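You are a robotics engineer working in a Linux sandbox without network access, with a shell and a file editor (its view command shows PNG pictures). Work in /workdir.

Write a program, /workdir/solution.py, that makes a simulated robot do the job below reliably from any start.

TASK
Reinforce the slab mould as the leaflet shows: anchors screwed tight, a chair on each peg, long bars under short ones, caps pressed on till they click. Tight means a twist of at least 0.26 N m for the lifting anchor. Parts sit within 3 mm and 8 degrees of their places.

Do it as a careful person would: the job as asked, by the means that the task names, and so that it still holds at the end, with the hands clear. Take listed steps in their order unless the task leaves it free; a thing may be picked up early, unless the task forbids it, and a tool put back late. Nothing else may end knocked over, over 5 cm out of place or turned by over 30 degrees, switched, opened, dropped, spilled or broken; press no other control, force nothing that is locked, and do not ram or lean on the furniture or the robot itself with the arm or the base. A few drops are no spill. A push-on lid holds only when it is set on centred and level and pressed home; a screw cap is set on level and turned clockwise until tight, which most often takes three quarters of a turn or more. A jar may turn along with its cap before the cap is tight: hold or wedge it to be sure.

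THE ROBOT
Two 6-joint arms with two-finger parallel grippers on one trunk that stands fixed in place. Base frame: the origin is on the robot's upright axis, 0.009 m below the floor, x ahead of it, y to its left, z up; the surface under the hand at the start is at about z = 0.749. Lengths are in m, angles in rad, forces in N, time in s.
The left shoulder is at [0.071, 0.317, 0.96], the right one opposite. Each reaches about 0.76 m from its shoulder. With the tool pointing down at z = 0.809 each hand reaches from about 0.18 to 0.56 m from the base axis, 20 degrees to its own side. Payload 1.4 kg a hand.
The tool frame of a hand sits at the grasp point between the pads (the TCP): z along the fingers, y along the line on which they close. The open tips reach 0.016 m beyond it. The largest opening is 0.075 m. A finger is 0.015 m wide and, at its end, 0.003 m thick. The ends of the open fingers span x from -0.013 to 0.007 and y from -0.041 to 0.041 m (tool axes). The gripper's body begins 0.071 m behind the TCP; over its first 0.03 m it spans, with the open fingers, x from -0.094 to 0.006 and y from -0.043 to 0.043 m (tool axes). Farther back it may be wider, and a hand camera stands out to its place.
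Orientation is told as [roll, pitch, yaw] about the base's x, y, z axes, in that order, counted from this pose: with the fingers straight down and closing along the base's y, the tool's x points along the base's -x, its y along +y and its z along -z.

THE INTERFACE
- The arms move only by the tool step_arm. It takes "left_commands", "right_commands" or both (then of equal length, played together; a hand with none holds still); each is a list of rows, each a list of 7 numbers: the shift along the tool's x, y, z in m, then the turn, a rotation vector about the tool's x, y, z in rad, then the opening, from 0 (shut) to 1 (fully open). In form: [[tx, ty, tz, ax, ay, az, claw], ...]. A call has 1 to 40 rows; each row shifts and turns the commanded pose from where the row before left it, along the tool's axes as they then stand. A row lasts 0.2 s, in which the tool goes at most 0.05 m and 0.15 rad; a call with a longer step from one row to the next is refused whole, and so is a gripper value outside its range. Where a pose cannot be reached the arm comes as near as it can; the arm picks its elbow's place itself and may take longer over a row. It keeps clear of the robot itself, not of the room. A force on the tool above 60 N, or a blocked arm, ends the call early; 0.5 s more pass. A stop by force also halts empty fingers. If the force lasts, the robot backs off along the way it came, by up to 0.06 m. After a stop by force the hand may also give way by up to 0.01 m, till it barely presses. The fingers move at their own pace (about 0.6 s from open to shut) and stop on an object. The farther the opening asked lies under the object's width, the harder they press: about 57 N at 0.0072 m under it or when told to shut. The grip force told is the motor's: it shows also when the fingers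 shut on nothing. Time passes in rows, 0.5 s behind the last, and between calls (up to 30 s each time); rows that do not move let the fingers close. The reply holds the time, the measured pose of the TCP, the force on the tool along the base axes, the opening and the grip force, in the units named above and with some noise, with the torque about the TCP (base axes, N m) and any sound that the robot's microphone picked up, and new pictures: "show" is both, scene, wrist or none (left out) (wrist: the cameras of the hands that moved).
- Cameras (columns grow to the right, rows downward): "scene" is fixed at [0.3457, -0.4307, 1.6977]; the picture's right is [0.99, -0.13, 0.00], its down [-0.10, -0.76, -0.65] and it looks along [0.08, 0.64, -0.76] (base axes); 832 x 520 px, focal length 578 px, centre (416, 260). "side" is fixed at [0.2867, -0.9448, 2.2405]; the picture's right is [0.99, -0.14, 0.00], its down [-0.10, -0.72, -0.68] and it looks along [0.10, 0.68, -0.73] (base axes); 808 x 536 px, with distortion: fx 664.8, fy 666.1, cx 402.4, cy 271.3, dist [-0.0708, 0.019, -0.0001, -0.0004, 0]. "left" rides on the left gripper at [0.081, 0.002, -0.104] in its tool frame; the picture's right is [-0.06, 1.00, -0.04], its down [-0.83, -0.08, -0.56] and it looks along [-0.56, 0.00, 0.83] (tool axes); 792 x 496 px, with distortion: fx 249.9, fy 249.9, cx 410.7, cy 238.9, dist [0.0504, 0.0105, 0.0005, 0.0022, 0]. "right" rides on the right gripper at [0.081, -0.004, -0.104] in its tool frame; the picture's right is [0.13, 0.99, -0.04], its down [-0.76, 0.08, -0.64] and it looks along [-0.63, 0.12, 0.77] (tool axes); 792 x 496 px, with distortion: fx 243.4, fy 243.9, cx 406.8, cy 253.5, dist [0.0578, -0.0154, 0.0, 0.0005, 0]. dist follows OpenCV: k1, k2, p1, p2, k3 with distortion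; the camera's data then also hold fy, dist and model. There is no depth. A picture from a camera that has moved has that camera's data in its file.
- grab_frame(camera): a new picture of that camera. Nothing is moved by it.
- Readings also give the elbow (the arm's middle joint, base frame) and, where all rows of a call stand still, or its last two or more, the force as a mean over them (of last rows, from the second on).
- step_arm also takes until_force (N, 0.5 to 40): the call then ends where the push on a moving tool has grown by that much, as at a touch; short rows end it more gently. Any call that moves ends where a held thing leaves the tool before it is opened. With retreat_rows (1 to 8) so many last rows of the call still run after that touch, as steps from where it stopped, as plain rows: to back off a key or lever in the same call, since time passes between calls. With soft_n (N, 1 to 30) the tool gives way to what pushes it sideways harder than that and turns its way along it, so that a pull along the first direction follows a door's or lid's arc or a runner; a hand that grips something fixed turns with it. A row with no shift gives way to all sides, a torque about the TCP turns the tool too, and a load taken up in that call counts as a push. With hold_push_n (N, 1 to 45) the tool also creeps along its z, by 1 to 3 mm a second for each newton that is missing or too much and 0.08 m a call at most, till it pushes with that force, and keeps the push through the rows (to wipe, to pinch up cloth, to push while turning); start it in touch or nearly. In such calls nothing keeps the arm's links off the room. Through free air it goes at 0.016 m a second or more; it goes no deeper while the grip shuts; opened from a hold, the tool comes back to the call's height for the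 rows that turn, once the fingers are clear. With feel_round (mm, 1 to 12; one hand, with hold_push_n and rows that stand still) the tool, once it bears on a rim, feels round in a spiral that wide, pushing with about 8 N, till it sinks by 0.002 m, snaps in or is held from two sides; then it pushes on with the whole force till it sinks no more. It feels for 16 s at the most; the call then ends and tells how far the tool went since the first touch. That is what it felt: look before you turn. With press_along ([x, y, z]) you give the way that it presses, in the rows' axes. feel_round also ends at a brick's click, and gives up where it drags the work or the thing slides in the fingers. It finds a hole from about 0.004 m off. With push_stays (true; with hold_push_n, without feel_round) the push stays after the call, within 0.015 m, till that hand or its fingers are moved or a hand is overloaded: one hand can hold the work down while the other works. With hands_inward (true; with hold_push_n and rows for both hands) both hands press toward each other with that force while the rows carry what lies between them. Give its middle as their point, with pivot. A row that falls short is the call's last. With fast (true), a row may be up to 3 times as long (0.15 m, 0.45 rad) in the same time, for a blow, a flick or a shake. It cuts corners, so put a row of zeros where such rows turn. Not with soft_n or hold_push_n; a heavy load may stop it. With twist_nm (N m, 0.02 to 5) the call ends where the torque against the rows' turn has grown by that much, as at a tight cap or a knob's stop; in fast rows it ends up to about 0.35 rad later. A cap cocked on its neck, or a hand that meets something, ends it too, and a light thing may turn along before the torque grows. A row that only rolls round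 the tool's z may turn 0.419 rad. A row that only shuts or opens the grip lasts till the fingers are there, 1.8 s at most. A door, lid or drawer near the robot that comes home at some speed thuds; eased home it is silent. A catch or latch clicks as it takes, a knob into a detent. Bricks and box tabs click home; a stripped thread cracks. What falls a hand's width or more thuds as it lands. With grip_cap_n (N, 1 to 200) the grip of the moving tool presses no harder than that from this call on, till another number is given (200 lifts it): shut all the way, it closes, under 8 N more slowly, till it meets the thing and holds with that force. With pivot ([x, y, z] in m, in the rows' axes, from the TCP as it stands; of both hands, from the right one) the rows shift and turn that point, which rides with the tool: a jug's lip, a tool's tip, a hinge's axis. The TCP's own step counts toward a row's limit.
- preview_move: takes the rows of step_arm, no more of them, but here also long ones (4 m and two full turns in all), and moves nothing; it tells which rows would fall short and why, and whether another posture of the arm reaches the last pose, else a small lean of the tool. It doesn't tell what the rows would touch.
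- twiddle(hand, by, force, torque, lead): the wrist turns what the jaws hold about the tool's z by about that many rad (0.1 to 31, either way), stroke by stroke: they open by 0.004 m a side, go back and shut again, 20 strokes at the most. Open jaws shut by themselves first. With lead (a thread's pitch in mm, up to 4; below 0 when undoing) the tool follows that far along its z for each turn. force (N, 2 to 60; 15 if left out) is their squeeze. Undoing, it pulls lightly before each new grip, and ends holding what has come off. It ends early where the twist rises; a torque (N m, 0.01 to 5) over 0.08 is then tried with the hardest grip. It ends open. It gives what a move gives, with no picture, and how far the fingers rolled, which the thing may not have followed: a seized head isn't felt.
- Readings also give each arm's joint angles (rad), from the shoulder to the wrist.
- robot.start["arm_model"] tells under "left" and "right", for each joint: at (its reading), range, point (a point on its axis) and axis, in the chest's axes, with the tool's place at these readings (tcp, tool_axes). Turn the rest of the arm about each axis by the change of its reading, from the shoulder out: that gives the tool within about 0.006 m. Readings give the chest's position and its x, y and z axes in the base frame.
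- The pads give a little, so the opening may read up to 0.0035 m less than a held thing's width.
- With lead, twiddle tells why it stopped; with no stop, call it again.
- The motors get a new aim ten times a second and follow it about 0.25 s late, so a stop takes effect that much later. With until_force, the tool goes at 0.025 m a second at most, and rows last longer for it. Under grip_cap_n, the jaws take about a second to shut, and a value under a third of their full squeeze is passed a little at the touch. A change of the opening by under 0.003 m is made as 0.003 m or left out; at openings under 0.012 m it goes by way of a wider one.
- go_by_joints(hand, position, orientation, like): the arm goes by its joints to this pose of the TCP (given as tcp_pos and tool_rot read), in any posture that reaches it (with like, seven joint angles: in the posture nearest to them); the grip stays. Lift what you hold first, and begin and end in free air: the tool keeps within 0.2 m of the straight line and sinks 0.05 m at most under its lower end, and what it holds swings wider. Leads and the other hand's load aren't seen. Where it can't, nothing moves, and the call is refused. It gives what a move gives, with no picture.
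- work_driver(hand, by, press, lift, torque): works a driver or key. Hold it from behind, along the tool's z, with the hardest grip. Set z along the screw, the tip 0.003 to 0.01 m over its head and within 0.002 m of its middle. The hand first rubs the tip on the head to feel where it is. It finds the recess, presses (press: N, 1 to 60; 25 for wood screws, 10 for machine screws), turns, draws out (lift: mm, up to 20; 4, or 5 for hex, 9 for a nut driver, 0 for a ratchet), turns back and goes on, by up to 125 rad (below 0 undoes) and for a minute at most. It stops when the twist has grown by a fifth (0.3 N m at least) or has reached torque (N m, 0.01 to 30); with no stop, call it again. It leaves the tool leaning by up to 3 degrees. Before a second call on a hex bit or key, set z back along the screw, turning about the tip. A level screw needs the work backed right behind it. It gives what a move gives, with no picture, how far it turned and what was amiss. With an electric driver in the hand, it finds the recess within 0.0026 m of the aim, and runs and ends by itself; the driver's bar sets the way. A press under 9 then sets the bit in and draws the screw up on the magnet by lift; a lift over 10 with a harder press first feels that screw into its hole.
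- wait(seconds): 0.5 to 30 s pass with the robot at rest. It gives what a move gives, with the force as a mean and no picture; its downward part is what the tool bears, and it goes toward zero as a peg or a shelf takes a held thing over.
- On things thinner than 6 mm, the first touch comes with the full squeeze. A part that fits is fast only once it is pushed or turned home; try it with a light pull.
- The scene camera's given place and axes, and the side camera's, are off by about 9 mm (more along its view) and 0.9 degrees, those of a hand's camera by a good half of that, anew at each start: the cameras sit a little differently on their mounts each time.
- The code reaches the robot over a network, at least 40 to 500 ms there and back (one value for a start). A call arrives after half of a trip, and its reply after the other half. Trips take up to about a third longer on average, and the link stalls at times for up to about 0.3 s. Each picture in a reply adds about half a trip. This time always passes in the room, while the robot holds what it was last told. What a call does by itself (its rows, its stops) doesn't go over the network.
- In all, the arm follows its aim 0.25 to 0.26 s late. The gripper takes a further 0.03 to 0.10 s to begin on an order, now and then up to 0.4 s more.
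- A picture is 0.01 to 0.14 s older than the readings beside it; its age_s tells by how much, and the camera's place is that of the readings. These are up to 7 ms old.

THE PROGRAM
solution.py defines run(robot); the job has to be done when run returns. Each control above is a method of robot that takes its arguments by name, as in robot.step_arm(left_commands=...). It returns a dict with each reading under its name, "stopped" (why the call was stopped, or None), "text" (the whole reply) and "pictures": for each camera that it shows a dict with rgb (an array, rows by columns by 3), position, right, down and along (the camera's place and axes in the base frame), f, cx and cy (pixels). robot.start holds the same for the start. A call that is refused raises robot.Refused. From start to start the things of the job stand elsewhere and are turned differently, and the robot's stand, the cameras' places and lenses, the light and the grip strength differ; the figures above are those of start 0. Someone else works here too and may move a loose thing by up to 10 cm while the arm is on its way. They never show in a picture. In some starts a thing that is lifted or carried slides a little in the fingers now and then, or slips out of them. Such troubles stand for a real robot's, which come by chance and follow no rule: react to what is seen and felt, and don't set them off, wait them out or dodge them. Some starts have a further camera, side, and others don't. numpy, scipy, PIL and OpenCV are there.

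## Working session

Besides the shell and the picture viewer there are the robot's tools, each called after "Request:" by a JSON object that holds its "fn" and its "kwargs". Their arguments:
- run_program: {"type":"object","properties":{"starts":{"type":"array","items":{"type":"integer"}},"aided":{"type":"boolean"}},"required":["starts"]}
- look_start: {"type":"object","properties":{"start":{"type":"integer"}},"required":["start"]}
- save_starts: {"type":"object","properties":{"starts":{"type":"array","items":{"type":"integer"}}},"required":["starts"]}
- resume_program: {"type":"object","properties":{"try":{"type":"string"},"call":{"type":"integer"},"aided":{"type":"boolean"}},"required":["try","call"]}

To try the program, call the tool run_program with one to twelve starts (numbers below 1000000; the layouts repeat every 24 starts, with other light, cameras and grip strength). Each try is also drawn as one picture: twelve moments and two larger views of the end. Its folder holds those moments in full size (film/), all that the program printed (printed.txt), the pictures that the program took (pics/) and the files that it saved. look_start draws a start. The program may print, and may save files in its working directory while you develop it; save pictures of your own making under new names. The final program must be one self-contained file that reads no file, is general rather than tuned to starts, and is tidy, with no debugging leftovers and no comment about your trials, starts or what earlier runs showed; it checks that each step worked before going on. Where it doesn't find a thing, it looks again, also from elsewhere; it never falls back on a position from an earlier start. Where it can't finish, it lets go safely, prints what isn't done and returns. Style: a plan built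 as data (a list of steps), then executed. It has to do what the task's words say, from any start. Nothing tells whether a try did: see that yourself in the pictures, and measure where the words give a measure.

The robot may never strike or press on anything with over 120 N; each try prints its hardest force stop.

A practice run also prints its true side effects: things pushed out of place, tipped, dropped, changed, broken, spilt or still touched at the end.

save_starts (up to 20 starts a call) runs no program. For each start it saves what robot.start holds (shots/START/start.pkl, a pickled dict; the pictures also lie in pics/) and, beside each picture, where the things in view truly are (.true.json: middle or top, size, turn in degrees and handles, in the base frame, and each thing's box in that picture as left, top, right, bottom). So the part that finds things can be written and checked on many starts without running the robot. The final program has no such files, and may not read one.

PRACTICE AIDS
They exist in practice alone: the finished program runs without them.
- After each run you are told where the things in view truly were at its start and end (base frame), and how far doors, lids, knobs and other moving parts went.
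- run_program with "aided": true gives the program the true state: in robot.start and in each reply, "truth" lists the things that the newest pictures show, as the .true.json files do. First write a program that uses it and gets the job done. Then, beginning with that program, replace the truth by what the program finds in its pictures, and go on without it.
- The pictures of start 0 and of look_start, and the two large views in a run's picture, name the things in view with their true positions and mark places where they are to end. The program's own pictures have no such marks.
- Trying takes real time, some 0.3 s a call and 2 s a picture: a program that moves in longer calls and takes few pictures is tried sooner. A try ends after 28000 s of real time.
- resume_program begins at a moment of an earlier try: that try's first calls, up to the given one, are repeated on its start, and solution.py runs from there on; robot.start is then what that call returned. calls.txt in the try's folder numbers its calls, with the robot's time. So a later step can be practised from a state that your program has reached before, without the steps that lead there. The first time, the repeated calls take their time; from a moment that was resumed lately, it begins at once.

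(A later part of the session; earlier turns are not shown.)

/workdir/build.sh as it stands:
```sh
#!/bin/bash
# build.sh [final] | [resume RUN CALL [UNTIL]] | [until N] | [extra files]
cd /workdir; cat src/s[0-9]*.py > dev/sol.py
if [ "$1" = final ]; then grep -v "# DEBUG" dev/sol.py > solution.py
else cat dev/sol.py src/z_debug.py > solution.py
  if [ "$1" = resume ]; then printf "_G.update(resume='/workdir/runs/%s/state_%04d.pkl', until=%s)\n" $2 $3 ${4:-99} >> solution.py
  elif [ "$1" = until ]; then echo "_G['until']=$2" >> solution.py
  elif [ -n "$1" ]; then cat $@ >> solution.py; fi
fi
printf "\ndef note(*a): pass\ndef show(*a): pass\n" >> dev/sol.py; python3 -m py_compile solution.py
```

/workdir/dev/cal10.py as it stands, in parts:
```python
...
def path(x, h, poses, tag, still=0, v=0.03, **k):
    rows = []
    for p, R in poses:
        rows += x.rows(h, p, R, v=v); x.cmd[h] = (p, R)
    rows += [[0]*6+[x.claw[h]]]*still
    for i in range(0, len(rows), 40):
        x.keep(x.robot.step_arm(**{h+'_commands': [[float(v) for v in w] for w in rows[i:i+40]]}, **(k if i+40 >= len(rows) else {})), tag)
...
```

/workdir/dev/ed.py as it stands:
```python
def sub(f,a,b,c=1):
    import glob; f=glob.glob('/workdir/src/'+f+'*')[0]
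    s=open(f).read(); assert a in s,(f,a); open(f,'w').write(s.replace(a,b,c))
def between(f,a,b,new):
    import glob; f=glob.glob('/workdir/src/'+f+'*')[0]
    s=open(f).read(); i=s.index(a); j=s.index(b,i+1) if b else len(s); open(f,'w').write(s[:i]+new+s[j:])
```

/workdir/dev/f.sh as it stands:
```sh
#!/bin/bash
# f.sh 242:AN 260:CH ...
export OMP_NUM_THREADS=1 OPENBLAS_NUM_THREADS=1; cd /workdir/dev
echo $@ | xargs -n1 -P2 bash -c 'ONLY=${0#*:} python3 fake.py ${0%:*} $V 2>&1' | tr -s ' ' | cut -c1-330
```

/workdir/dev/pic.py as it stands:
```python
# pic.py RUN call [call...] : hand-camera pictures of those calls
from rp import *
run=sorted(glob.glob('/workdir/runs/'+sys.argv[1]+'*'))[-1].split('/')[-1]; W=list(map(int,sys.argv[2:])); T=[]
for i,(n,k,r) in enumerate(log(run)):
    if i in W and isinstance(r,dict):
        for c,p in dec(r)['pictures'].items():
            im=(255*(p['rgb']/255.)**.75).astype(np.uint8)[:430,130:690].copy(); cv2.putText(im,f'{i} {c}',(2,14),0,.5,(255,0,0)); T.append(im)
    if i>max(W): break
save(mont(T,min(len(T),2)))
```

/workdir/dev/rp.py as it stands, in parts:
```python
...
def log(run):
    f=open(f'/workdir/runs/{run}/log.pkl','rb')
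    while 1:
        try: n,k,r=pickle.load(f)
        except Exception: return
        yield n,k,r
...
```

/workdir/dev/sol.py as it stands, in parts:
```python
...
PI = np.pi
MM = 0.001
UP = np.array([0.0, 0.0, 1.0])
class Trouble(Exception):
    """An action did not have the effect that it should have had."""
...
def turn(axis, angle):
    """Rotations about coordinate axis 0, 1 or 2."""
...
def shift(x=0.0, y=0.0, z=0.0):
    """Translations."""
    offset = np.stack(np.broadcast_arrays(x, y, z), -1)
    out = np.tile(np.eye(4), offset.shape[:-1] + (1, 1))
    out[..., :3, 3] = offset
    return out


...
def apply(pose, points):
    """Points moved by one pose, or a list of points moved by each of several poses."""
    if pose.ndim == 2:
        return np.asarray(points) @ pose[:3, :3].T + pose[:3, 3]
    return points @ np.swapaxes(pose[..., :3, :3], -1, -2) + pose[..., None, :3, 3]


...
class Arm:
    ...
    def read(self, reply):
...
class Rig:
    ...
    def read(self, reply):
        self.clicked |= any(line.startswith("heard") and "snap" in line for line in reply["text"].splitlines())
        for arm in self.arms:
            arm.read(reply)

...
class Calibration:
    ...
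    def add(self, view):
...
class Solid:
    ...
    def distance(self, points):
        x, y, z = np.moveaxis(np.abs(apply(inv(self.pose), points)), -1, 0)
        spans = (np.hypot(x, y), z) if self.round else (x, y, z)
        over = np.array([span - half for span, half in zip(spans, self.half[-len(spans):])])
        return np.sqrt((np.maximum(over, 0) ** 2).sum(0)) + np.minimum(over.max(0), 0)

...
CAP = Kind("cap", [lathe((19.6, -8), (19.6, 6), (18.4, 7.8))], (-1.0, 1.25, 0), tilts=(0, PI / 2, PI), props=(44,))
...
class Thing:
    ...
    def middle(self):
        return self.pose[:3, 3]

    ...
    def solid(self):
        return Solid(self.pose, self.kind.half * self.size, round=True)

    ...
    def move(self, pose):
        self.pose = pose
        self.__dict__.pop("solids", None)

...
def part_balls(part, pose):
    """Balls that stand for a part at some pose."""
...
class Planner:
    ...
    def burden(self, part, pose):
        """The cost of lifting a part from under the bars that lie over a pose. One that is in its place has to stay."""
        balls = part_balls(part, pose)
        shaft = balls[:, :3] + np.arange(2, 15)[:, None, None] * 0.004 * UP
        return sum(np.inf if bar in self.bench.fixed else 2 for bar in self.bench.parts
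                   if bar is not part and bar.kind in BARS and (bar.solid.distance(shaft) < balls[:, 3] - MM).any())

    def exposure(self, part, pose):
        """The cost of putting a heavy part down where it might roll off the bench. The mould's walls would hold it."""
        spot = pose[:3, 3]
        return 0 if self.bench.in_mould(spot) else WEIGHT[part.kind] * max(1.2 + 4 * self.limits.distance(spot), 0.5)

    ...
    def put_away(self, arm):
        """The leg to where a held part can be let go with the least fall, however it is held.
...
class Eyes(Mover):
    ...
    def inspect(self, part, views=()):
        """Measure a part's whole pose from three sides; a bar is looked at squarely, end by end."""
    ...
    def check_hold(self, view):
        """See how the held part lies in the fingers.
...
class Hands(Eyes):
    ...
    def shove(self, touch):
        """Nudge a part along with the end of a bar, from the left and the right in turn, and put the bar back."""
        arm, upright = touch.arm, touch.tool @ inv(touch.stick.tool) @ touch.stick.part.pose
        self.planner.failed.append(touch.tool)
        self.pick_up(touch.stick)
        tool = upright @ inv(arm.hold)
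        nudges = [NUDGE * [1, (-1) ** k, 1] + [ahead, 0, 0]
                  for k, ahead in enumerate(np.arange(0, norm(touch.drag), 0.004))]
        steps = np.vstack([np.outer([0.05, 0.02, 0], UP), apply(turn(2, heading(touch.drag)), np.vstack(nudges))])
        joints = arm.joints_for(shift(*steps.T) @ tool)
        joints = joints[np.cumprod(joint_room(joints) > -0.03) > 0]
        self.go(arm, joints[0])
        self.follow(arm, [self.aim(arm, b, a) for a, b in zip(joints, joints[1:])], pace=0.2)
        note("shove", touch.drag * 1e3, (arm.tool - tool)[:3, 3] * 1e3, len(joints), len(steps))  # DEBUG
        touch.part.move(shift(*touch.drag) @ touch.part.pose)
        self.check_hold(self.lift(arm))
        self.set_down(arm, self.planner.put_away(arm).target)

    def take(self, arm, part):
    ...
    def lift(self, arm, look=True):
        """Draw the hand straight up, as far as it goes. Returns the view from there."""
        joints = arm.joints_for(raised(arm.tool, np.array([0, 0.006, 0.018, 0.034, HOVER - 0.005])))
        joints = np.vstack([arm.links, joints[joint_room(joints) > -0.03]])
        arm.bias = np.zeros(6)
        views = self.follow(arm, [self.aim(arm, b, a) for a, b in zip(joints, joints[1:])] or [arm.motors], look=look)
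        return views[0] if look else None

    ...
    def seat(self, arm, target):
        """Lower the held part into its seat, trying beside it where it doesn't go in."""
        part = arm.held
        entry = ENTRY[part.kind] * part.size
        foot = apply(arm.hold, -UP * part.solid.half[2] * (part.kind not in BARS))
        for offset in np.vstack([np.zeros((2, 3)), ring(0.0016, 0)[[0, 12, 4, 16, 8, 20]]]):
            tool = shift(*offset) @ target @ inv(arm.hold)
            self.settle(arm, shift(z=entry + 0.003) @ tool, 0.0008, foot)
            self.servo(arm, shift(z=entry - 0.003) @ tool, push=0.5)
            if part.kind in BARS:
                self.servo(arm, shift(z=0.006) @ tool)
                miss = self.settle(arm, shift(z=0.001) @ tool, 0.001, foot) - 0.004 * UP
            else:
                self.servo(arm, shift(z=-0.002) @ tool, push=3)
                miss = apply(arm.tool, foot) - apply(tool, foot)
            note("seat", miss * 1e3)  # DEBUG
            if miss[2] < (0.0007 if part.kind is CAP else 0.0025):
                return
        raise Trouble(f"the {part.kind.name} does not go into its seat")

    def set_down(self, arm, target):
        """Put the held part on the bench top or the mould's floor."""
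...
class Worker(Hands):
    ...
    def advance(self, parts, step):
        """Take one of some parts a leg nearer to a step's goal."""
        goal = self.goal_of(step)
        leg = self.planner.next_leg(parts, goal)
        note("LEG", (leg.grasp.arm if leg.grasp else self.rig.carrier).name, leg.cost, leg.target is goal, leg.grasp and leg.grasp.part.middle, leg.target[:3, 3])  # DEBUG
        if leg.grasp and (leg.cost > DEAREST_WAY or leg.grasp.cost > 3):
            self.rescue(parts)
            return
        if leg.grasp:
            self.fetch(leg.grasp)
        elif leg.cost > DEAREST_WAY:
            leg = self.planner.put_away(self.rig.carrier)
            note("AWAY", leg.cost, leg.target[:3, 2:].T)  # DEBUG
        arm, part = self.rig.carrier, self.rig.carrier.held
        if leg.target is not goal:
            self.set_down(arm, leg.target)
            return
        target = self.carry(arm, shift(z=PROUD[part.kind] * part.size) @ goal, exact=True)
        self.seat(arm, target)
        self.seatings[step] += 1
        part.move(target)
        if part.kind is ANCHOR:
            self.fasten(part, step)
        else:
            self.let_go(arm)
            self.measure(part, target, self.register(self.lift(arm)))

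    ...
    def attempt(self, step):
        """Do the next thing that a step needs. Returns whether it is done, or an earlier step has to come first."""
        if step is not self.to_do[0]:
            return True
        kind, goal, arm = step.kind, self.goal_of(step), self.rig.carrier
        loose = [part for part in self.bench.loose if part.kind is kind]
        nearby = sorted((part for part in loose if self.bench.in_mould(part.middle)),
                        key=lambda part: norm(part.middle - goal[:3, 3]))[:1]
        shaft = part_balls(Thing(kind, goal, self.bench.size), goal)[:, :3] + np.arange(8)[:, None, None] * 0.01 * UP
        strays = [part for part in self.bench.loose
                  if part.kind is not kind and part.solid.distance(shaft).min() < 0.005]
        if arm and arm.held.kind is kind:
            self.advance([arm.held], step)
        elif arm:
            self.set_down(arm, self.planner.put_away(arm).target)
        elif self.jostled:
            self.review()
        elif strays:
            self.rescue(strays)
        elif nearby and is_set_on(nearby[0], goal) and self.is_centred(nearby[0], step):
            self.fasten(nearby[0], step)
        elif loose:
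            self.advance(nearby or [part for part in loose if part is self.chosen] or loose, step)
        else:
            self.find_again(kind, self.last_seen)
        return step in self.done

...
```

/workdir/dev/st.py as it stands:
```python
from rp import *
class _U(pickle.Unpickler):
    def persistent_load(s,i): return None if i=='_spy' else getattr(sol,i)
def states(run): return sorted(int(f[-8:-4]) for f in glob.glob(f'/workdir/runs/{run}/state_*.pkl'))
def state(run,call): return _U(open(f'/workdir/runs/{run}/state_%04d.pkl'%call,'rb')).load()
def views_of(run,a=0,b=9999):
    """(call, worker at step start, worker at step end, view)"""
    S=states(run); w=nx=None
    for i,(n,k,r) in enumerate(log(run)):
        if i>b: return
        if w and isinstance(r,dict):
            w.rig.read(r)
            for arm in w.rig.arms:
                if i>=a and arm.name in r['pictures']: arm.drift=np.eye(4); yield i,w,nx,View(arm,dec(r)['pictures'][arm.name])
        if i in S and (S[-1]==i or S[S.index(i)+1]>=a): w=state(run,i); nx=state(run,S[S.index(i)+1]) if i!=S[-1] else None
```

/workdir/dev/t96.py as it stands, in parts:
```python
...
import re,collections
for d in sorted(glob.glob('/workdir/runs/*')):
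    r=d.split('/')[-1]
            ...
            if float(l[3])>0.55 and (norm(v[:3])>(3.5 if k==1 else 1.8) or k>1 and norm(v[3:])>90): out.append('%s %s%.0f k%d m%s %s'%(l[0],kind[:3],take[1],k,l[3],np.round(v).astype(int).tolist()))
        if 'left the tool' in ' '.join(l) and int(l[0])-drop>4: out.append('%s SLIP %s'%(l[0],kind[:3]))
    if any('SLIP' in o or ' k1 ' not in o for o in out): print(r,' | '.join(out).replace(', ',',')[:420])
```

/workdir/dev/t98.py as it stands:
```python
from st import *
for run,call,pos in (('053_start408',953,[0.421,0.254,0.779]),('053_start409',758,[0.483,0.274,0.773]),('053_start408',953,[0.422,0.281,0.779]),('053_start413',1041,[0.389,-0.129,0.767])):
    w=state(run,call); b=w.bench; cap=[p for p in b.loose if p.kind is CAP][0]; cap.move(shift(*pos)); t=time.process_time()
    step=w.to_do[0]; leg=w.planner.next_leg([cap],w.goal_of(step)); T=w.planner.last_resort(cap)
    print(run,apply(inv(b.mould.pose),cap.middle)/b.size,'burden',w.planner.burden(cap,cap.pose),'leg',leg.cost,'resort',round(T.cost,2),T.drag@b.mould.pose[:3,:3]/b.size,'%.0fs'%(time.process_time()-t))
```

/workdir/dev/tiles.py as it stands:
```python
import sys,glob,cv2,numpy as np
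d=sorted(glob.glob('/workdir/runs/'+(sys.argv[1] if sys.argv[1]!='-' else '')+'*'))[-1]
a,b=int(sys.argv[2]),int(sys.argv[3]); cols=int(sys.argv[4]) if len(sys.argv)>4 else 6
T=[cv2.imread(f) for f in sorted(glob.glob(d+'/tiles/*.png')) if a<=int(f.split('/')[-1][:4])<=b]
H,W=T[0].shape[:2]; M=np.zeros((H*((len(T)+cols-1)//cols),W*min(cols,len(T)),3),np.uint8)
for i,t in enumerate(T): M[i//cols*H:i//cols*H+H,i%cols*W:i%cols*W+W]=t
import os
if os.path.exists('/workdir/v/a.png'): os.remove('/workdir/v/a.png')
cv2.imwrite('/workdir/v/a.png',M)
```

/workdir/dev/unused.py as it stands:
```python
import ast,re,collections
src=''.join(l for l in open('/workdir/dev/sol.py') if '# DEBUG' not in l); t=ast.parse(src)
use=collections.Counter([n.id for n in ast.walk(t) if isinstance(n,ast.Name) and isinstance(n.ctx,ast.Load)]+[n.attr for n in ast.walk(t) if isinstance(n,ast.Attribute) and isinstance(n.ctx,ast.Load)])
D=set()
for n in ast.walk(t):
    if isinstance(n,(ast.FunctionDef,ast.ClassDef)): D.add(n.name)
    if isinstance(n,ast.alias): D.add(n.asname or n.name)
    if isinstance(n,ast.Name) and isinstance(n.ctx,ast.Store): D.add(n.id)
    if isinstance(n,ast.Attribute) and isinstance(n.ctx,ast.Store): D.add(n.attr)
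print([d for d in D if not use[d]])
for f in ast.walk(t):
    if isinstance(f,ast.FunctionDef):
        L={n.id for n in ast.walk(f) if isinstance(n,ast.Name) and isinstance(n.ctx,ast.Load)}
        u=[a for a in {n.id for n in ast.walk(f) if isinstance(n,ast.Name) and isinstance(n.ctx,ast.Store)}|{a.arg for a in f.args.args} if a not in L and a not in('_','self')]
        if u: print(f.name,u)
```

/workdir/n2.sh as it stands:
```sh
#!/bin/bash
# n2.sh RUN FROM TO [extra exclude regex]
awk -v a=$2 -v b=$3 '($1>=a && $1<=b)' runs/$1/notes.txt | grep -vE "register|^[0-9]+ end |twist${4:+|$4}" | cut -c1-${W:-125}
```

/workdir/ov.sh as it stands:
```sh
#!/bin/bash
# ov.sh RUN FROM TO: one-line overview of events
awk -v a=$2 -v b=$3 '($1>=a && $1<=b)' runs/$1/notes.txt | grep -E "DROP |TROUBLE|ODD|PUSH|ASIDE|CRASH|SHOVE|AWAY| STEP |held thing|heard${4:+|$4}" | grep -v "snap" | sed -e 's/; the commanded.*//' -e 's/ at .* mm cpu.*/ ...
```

```bash
cd /workdir/dev; cat > t99.py <<'E'
from st import *
import re,collections
tot=collections.defaultdict(lambda:[0,0]); ev=[]
for d in sorted(glob.glob('/workdir/runs/*')):
    r=d.split('/')[-1]
    if int(r[:3])<36 or not os.path.exists(d+'/notes.txt'): continue
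    L=[l.replace('[',' ').replace(']',' ').split() for l in open(d+'/notes.txt')]
    leg=None; kind=None; drop=-99; cur=None
    for j,l in enumerate(L):
        if len(l)<2 or not l[0].isdigit(): continue
        if l[1]=='STEP': kind=l[3]
        if l[1]=='DROP': drop=int(l[0])
        if l[1]=='LEG' and l[5]!='None': leg='final' if l[4]=='True' and l[3]!='inf' else 'stage'
        if l[1] in('ODD','ASIDE','SHOVE'): leg='odd'
        if l[1]=='take' and leg and kind=='anchor':
            g=float(l[2]); cur=(leg,'flange' if g>32 else 'shank' if 23<g<27.5 else 'other'); tot[cur][0]+=1; leg=None; tk=int(l[0])
        if 'left the tool' in ' '.join(l) and int(l[0])-drop>4 and kind=='anchor': tot[cur][1]+=1; ev.append((r,tk,int(l[0]),l[6],cur))
print(dict(tot)); print(*ev,sep='\n')
pickle.dump(ev,open('/tmp/ev.pkl','wb'))
E
python3 t99.py
```

```text
{('stage', 'flange'): [105, 9], ('final', 'flange'): [156, 6], ('stage', 'shank'): [123, 3], ('odd', 'other'): [7, 0], ('odd', 'flange'): [21, 1], ('final', 'other'): [2, 0], ('odd', 'shank'): [16, 1]}
('036_start316', 157, 158, '6', ('stage', 'flange'))
('037_start326', 84, 85, '7', ('stage', 'shank'))
('039_start354', 229, 232, '36', ('stage', 'flange'))
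('039_start354', 287, 288, '7', ('final', 'flange'))
('039_start357', 292, 293, '7', ('stage', 'flange'))
('039_start357', 330, 331, '6', ('final', 'flange'))
('042_start393', 63, 66, '28', ('stage', 'flange'))
('042_start398', 186, 187, '7', ('odd', 'shank'))
('044_start357', 192, 195, '20', ('odd', 'flange'))
('044_start404', 101, 104, '32', ('stage', 'flange'))
('052_start407', 225, 228, '5', ('stage', 'flange'))
('052_start407', 270, 271, '7', ('final', 'flange'))
('052_start409', 281, 282, '7', ('final', 'flange'))
('052_start412', 62, 63, '7', ('stage', 'flange'))
('053_start412', 87, 88, '7', ('final', 'flange'))
('053_start414', 66, 69, '31', ('stage', 'flange'))
('055_start489', 229, 232, '40', ('stage', 'shank'))
('055_start495', 61, 62, '7', ('stage', 'shank'))
('055_start495', 192, 195, '5', ('stage', 'flange'))
('055_start497', 240, 241, '7', ('final', 'flange'))
```

```bash
cd /workdir; for s in 491 493 499 500; do echo == $s; N=30 ./ov.sh 055_start$s $(awk '/DROP cap/{print $1; exit}' runs/055_start$s/notes.txt) 2000 "LEG|SITS cap"; done
```

```text
== 491
1015 DROP cap [-12.7 -37.3 55.9]|1017  cap is not where it was |1039 LEG left inf True [0.366 0.224 0.773] [0.387 0.261 0.811]|1039 PUSH 8.08 left [0.366 0.224 0.773] [-0.005 0.014 -0]|1067 LEG left inf True [0.361 0.232 0.773] [0.387 0.261 0.811]|1067 PUSH 8.06 left [0.361 0.232 0.773] [-0.001 -0.015 0]|1096 LEG left inf True [0.358 0.216 0.776] [0.387 0.261 0.811]|1096 ODD 2.81 left [0.358 0.216 0.776] [0 0 0]|1117 LEG left 1.71 True None [0.387 0.261 0.811]|1166  cap does not go into its seat |1167 LEG left 1.69 True None [0.387 0.261 0.811]|1204  cap does not go into its seat |1205 LEG left 1.68 True None [0.387 0.261 0.811]|1257  cap does not go into its seat |1258 LEG left 1.69 True None [0.387 0.261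 0.811]|1302  cap does not go into its seat 
== 493
1124 DROP cap [27.7 -29.0 54.4]|1126  cap is not where it was |1140 LEG left inf True [0.441 -0.103 0.781] [0.413 -0.078 0.811]|1140 PUSH 0.91 left [0.441 -0.103 0.781] [0.011 -0.011 0]|1170 LEG right 3.81 True [0.45 -0.116 0.78] [0.413 -0.078 0.811]|1247  cap does not go into its seat |1248 LEG right 1.71 True None [0.413 -0.078 0.811]|1305  cap does not go into its seat |1306 LEG right 1.71 True None [0.413 -0.078 0.811]|1367  cap does not go into its seat |1368 LEG right 1.74 True None [0.413 -0.078 0.811]
== 499
1169 DROP cap [21.9 -19.0 59.1]|1171  cap is not where it was |1183 LEG left inf True [0.355 0.368 0.768] [0.325 0.389 0.807]|1183 ODD 5.91 left [0.355 0.368 0.768] [0 0 0]|1201 LEG left inf True None [0.325 0.389 0.807]|1201 AWAY 7.67 [-0.4 -0.166 -0.901 0.349 0.566 0.752]|1203  cap has slid in the fingers |1203 LEG left inf True None [0.325 0.389 0.807]|1203 AWAY 7.58 [0 0 -1.0 0.453 -0.015 0.748]|1213 LEG left 6.02 False [0.453 -0.015 0.748] [0.19 0.659 0.757]|1233 LEG left 4.03 False [0.19 0.659 0.757] [0.377 -0.041 0.757]|1236  hand lacks room at the cap |1236 LEG left 2.64 True [0.191 0.656 0.757] [0.325 0.389 0.807]
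== 500
1468 DROP cap [-4.1 -26.4 63.3]|1470  cap is not where it was |1486 LEG left inf True [0.498 -0.047 0.788] [0.407 0.006 0.818]|1486 PUSH 6.48 left [0.498 -0.047 0.788] [-0.058 0.015 -0]
```

```bash
cd /workdir; W=110 ./n2.sh 055_start491 1030 1132 "servo|bar|chair" | head -36 | paste -sd'|'; echo; W=110 ./n2.sh 055_start493 1130 1205 "servo|bar|chair" | head -36 | paste -sd'|'; echo;  W=110 ./n2.sh 055_start499 1175 1204 "bar|chair" | paste -sd'|'; cd dev; for a in "491 1096 1135" "493 1170 1200" "499 1183 1203"; do set -- $a; python3 pic.py 055_start$1 $(awk -v a=$2 -v b=$3 '($2=="sight"||$2=="hold") && $1>=a && $1<=b{print $1}' ../runs/055_start$1/notes.txt | sed -n '1p;$p'); cp ../v/a.png ../v/c$1.png; done; python3 -c "
import cv2,numpy as np
cv2.imwrite('../v/a.png',np.vstack([cv2.imread('../v/c%d.png'%n)[40:380] for n in (491,493,499)]))"
```

```text
1039 face -0.74 0.18 0.58|1039 face -0.93 0.23 0.73|1039 face -0.90 0.26 0.56|1039 inspect cap 0.60 245 [-0.9 -0.0 -0.1 12.7 -4.1 -0.0]|1039 LEG left inf True [0.366 0.224 0.773] [0.387 0.261 0.811]|1039 PUSH 8.08 left [0.366 0.224 0.773] [-0.3 0.4 2.1 0.6 -0.2 1.5] [-0.005 0.014 -0]|1041 face -0.86 0.21 0.59|1041 sight cap 0.73 74 [0.312 -0.067 0.001 -0 -0 0]|1050 drag [-5.0 14.1 -0.0] [-13.0 16.3 -4.9]|1060 face 0.99 0.24 0.59|1060 search [] []|1067 face -0.96 0.24 0.63|1067 face -0.84 0.22 0.61|1067 face -0.73 0.24 0.59|1067 inspect cap 0.73 243 [0.1 0.8 -0.2 0.7 6.0 -0.0]|1067 LEG left inf True [0.361 0.232 0.773] [0.387 0.261 0.811]|1067 PUSH 8.06 left [0.361 0.232 0.773] [-0.3 0.4 2.2 0.5 -0.2 1.0] [-0.001 -0.015 0]|1070 face -0.85 0.21 0.63|1070 sight cap 0.76 74 [0.145 -0.32 -0 -0 -0 0]|1078 drag [-0.8 -15.0 0.0] [-7.8 -19.0 -5.0]|1088 search [] []|1096 face 0.92 0.24 0.75|1096 face 0.87 0.26 0.70|1096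 inspect cap 0.60 293 [0.4 0.2 -0.8 -3.1 -2.0 0.0]|1096 LEG left inf True [0.358 0.216 0.776] [0.387 0.261 0.811]|1096 ODD 2.81 left [0.358 0.216 0.776] [-0.3 0.2 2.4 0.1 0.2 -0.3] [0 0 0]|1099 sight cap 0.14 15 [2.0 9.2 -0.0 0.0 0.0 -0.0]|1107 face 0.95 0.22 0.78|1107 face 0.86 0.21 0.75|1107 inspect cap 0.67 279 [0.3 -0.1 -0.3 -14.9 -12.5 0.0]|1116 take 38.28|1117 hold 36.10 0.89 132 [0.4 -0.0 0.1 2.8 -1.3 -1.3]|1117 LEG left 1.71 True None [0.387 0.261 0.811]|1119 hold 36.10 0.73 134 [0.2 0.1 0.1 0.7 -11.1 -0.4]|1122 hold 36.10 0.80 132 [-0.2 -0.1 -0.1 1.5 -9.1 -0.7]|1127 seat [2.8 -0.8 4.6]

1132 search [] [('cap', 0.15), ('cap', 0.14), ('cap', 0.11)]|1140 inspect cap 0.77 257 [0.5 -1.7 -0.8 -5.0 -6.0 33.8]|1140 LEG left inf True [0.441 -0.103 0.781] [0.413 -0.078 0.811]|1140 PUSH 0.91 left [0.441 -0.103 0.781] [-0.9 1.0 1.0 0.9 0.1 1.8] [0.011 -0.011 0]|1144 sight cap 0.91 107 [-0.5 0.5 0.0 -0.0 -0.0 -4.9]|1152 drag [10.5 -10.7 0.0] [14.8 -20.5 -1.6]|1162 search [] [('cap', 0.49), ('cap', 0.45)]|1170 inspect cap 0.63 238 [-0.3 -0.5 2.2 1.1 2.5 -0.3]|1170 LEG right 3.81 True [0.45 -0.116 0.78] [0.413 -0.078 0.811]|1173 sight cap 0.60 108 [-1.4 0.12 0.009 0 -0 0]|1184 take 40.82|1185 hold 42.90 0.75 80 [-0.047 0.53 -0.119 -0.787 -0.809 -0.194]|1188 hold 42.90 0.58 108 [-0.187 -0.011 -0.088 0.16 -0.978 0.04]|1191 hold 42.90 0.70 109 [1.5 0.5 -2.0 8.9 -44.1 2.2]|1198 seat [2.1 -1.2 10.7]|1205 seat [2.7 -1.6 10.8]

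1177 face -0.92 0.23 0.61|1177 face -0.92 0.36 0.54|1177 search [] [('cap', 0.45), ('cap', 0.37)]|1183 face -0.91 0.22 0.55|1183 face -0.88 0.25 0.52|1183 inspect cap 0.78 187 [-0.6 -0.6 1.7 9.4 22.4 0.0]|1183 LEG left inf True [0.355 0.368 0.768] [0.325 0.389 0.807]|1183 ODD 5.91 left [0.355 0.368 0.768] [0.4 0.3 2.4 0.1 -0.4 0.3] [0 0 0]|1185 sight cap 0.86 34 [-0.582 -0.063 -0.006 0 0 0]|1191 face -0.85 0.20 0.59|1191 face -0.99 0.21 0.42|1191 face -0.80 0.26 0.67|1191 inspect cap 0.79 239 [-0.0 -0.1 0.1 5.4 9.4 -0.0]|1194 servo 0.00 [-0.4 0.3 -0.5 -5.0 -1.2 -0.5] [0.0 0.4 2.5]|1195 servo 0.00 [-0.3 -0.2 -0.3 -4.9 -0.3 1.8] [1.2 2.8 0.9]|1196 servo 0.00 [-0.5 0.1 0.0 -3.9 -1.7 2.6] [-1.2 0.8 1.5]|1197 servo 0.00 [-0.7 -0.2 -0.3 1.9 1.6 -2.6] [-1.9 -0.7 -0.6]|1198 servo 0.00 [1.5 0.2 0.7 3.1 1.8 4.1] [-0.1 1.7 2.7]|1199 servo 0.00 [-1.0 0.2 -0.7 1.6 5.0 2.5] [0.3 0.2 2.4]|1200 take 39.26|1201 hold 39.40 0.66 98 [-4.0 -1.2 -2.3 -10.8 59.8 -12.8]|1201 LEG left inf True None [0.325 0.389 0.807]|1201 AWAY 7.67 [-0.4 -0.166 -0.901 0.349 0.566 0.752]|1203 hold 39.00 0.94 131 [-0.1 -0.3 2.9 26.4 162.8 -67.4]|1203 TROUBLE the cap has slid in the fingers |1203 LEG left inf True None [0.325 0.389 0.807]|1203 AWAY 7.58 [0 0 -1.0 0.453 -0.015 0.748]
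```

View /workdir/v/a.png

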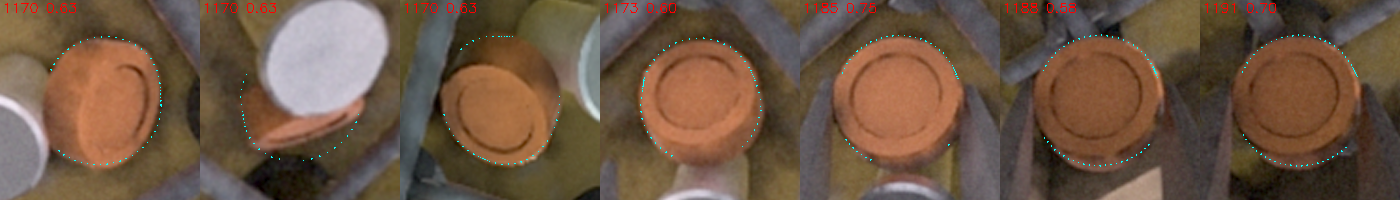

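```bash
cd /workdir; grep -c "does not go into" runs/0[3-5]*/notes.txt | grep -v ":0" | paste -sd' '; W=120 ./n2.sh 055_start493 1173 1199 | paste -sd'|'; cd dev; python3 tiles.py 055_start493 1170 1192 7
```

```text
runs/037_start330/notes.txt:8 runs/038_start332/notes.txt:15 runs/039_start343/notes.txt:1 runs/040_start371/notes.txt:6 runs/040_start378/notes.txt:1 runs/042_start394/notes.txt:1 runs/052_start408/notes.txt:4 runs/052_start409/notes.txt:2 runs/052_start414/notes.txt:4 runs/053_start410/notes.txt:3 runs/053_start413/notes.txt:1 runs/055_start491/notes.txt:4 runs/055_start493/notes.txt:3
1173 sight cap 0.60 108 [-1.4 0.12 0.009 0 -0 0]|1174 servo 0.00 [1.8 -1.2 -0.9 -5.8 -4.9 1.2] [4.4 1.4 0.4]|1175 servo 0.00 [-0.8 -0.9 -1.4 -5.9 3.0 1.0] [7.8 2.1 -0.8]|1176 servo 0.00 [-1.4 0.5 -2.5 1.3 2.5 -1.3] [1.6 1.7 0.8]|1177 servo 0.00 [-0.7 0.4 2.4 0.3 2.7 2.3] [-0.8 -0.4 -1.6]|1178 servo 0.00 [-0.9 0.3 -2.8 1.7 -1.6 1.8] [1.8 1.4 0.4]|1179 servo 0.00 [-1.5 0.2 -1.5 0.7 1.7 1.8] [-4.5 -1.5 -0.5]|1180 servo 0.00 [-1.1 0.3 -0.7 0.9 0.8 1.8] [-2.5 -0.7 -0.4]|1181 servo 0.00 [2.0 1.3 3.9 2.5 -5.2 0.6] [-4.8 -0.7 0.5]|1182 servo 0.00 [2.0 1.8 3.7 2.5 -5.1 0.6] [-2.4 -0.3 1.6]|1183 servo 0.00 [-0.5 -0.2 0.6 0.4 1.8 -3.0] [-3.3 0.7 1.8]|1184 take 40.82|1185 hold 42.90 0.75 80 [-0.047 0.53 -0.119 -0.787 -0.809 -0.194]|1188 hold 42.90 0.58 108 [-0.187 -0.011 -0.088 0.16 -0.978 0.04]|1189 servo 0.00 [0.1 0.8 1.2 5.0 -1.9 -5.2] [1.2 2.3 1.2]|1190 servo 0.00 [-0.6 -0.4 -1.7 2.2 0.9 -3.7] [1.9 0.6 0.9]|1191 servo 0.00 [-0.8 -0.7 -0.2 3.3 -0.3 -2.7] [0.3 0.2 1.3]|1191 hold 42.90 0.70 109 [1.5 0.5 -2.0 8.9 -44.1 2.2]|1192 servo 0.00 [-0.6 -1.4 5.1 -9.3 -2.9 2.1] [-1.3 -1.2 3.3]|1193 servo 0.00 [-0.4 -1.3 4.7 -7.8 -4.3 2.3] [-2.8 -1.4 4.2]|1194 servo 0.00 [0.0 -1.0 4.5 -5.9 -7.4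 2.3] [-1.7 -1.4 5.5]|1195 servo 0.00 [0.6 -0.6 4.2 -8.2 -5.3 2.9] [-6.5 -4.3 6.4]|1196 servo 0.00 [0.7 -0.6 4.0 -5.6 -7.5 -2.2] [-3.7 -1.9 8.4]|1197 servo 0.50 [1.9 -0.8 9.3 -8.8 -14.3 -2.5] [-6.4 -3.7 11.1]|1198 servo 3 [1.8 -1.1 12.6 -8.2 -15.9 -2.5] [-4.4 -0.6 14.7]|1198 seat [2.1 -1.2 10.7]|1199 servo 0.00 [2.1 -1.6 3.3 -11.9 -18.0 -2.7] [-5.7 -2.7 6.4]
```

View /workdir/v/a.png

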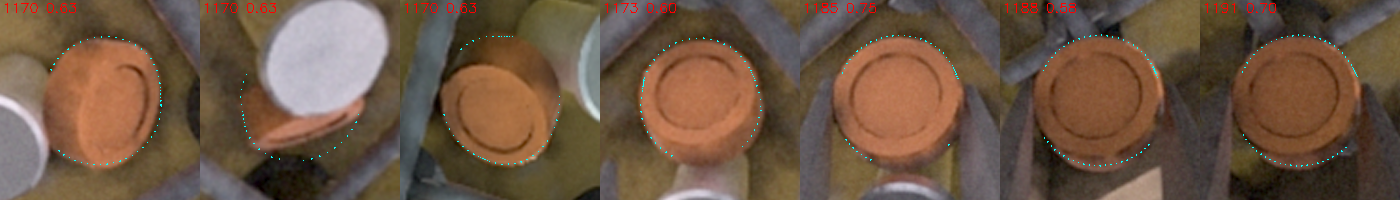

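```bash
cd /workdir/dev; python3 - <<'E'
from ed import *
sub('s8b','''        """Lower the held part into its seat, trying beside it where it doesn't go in."""''','''        """Lower the held part into its seat, trying beside it where it doesn't go in. Returns whether it went in."""''')
sub('s8b','''                return
        raise Trouble(f"the {part.kind.name} does not go into its seat")
''','''                return True
        return False
''')
sub('s9','''        self.seat(arm, target)
        self.seatings[step] += 1
''','''        if not self.seat(arm, target):
            self.lay_aside(arm)
            self.jostled = True
            self.inspect(part)
            raise Trouble(f"the {part.kind.name} does not go into its seat")
        self.seatings[step] += 1
''')
sub('s8b','''        self.check_hold(self.lift(arm))
        self.set_down(arm, self.planner.put_away(arm).target)
''','''        self.lay_aside(arm)

    def lay_aside(self, arm):
        """Draw the held part back from what it touches, and put it down out of the way."""
        self.check_hold(self.lift(arm))
        self.set_down(arm, self.planner.put_away(arm).target)
''')
E
cd ..; ./build.sh; cd dev; python3 - <<'E'
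from st import *
run='055_start499'; S=[s for s in states(run) if s<1183]; w=state(run,S[-1]); b=w.bench
cap=[p for p in b.loose if p.kind is CAP][0]; cap.move(shift(0.355,0.368,0.768)@turn(0,PI))
print(apply(inv(b.mould.pose),cap.middle)/b.size)
balls=part_balls(cap,cap.pose); shaft=balls[:,:3]+np.arange(2,15)[:,None,None]*0.004*UP
print([round(bar.solid.distance(shaft).min()*1e3,1) for bar in b.parts if bar.kind in BARS])
for i,(n,k,r) in enumerate(log(run)):
    if i>1201: break
    if i>=1198 and isinstance(r,dict):
        w.rig.read(r); a=w.rig.arms[0]; T=inv(b.mould.pose)@a.tool; print(i,T[:3,3]/b.size,T[:3,1],T[:3,2],a.force)
E
```

```text
[-35.3638  83.2943   9.5251]
[np.float64(0.6), np.float64(72.3), np.float64(60.4), np.float64(2.9), np.float64(171.7)]
1198 [-37.116   90.5241  32.2949] [ 0.1817  0.9477 -0.2623] [ 0.361  -0.3124 -0.8787] [-0.1  1.7  2.7]
1199 [-39.7383  89.7792  25.4253] [ 0.1821  0.9472 -0.264 ] [ 0.3583 -0.314  -0.8792] [0.3 0.2 2.4]
1200 [-38.2001  92.4252  25.0585] [ 0.1812  0.9515 -0.2486] [ 0.3653 -0.2998 -0.8813] [0.4 2.1 0.4]
1201 [-38.3564 104.5196  68.8344] [ 0.1754  0.9514 -0.2531] [ 0.3551 -0.3009 -0.8851] [ 0.8 -1.4 -3.2]
```

```bash
cd /workdir/dev; python3 - <<'E'
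from ed import *
between('s8a','    def burden(self, part, pose):','    def exposure(self','''    def burden(self, part, pose):
        """The cost of lifting a part, maybe a little aslant, from under bars. A bar in its place has to stay there."""
        balls, rises = part_balls(part, pose), np.arange(2, 15)[:, None] * 0.004
        shaft = balls[:, :3] + rises[..., None] * UP
        radii = np.where(shaft[..., 2] > pose[2, 3], balls[:, 3] + rises / 5 - MM, -np.inf)
        return sum(np.inf if bar in self.bench.fixed else 2 for bar in self.bench.parts
                   if bar is not part and bar.kind in BARS and (bar.solid.distance(shaft) < radii).any())

''')
E
cd ..; ./build.sh; grep -n "def lay_aside" -B3 -A5 src/s8b_hands.py; grep -n "self.seat(" -A6 src/s9_job.py; cd dev; export OMP_NUM_THREADS=1 OPENBLAS_NUM_THREADS=1; python3 - <<'E'
from st import *
n=0
for d in sorted(glob.glob('/workdir/runs/05[25]_*')+glob.glob('/workdir/runs/04[24]_*')):
    r=d.split('/')[-1]; out=set()
    for c in states(r):
        w=state(r,c); b=w.bench
        for p in b.loose+b.fixed[-1:]:
            n+=1; v=w.planner.burden(p,p.pose)
            if v: out.add((p.kind.name,tuple(p.middle.round(2).tolist()),v))
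    if out: print(r,out)
print(n)
E
python3 t98.py; ./f.sh 246:ANCHLOSHCA 251:ANLO | tail -4
```

```text
269-        touch.part.move(shift(*touch.drag) @ touch.part.pose)
270-        self.lay_aside(arm)
271-
272:    def lay_aside(self, arm):
273-        """Draw the held part back from what it touches, and put it down out of the way."""
274-        self.check_hold(self.lift(arm))
275-        self.set_down(arm, self.planner.put_away(arm).target)
276-
277-    def take(self, arm, part):
161:        if not self.seat(arm, target):
162-            self.lay_aside(arm)
163-            self.jostled = True
164-            self.inspect(part)
165-            raise Trouble(f"the {part.kind.name} does not go into its seat")
166-        self.seatings[step] += 1
167-        part.move(target)
052_start412 {('chair', (0.44, -0.27, 0.79), 2)}
5541
053_start408 [ -26.9838 -145.2958    8.3423] burden 0 leg inf resort 6.65 [55.8578 -0.      0.    ] 14s
053_start409 [85.521  30.5458  8.8805] burden inf leg inf resort 8.18 [ 5.5366 13.3666 -0.    ] 15s
053_start408 [ -19.8411 -121.1781    8.3423] burden inf leg inf resort 8.96 [ 19.7487 -19.7487  -0.    ] 17s
053_start413 [ -21.6462 -116.9678    8.9622] burden inf leg inf resort 9.58 [14.4704  0.      0.    ] 68s
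246 AN r6l1 r9l3l1 CH l2 r2 r3l2 r2 r2 r3l1 LO l3 l3 SH l1 l1 l2 CA l2 l2 l2 l2 r2 r3l2 | calls 565 looks 147 (-0.0001, 'anchor grasp settle servo') 36 s
251 AN r7r5l1 r8l5l1 CH LO l3 PUSH1.8l4l2 SH CA | calls 261 looks 60 (0.0006, 'anchor grasp settle servo') 41 s
```

```bash
cd /workdir; ./build.sh final; grep -cE "note\(|show\(|DEBUG|open\(|pickle" solution.py; awk 'length>120' solution.py | wc -l; wc -l solution.py; (cd dev; python3 unused.py); cp solution.py final_056.py
```

```text
0
0
2444 solution.py
['__str__', 'run', '_', 'note']
```

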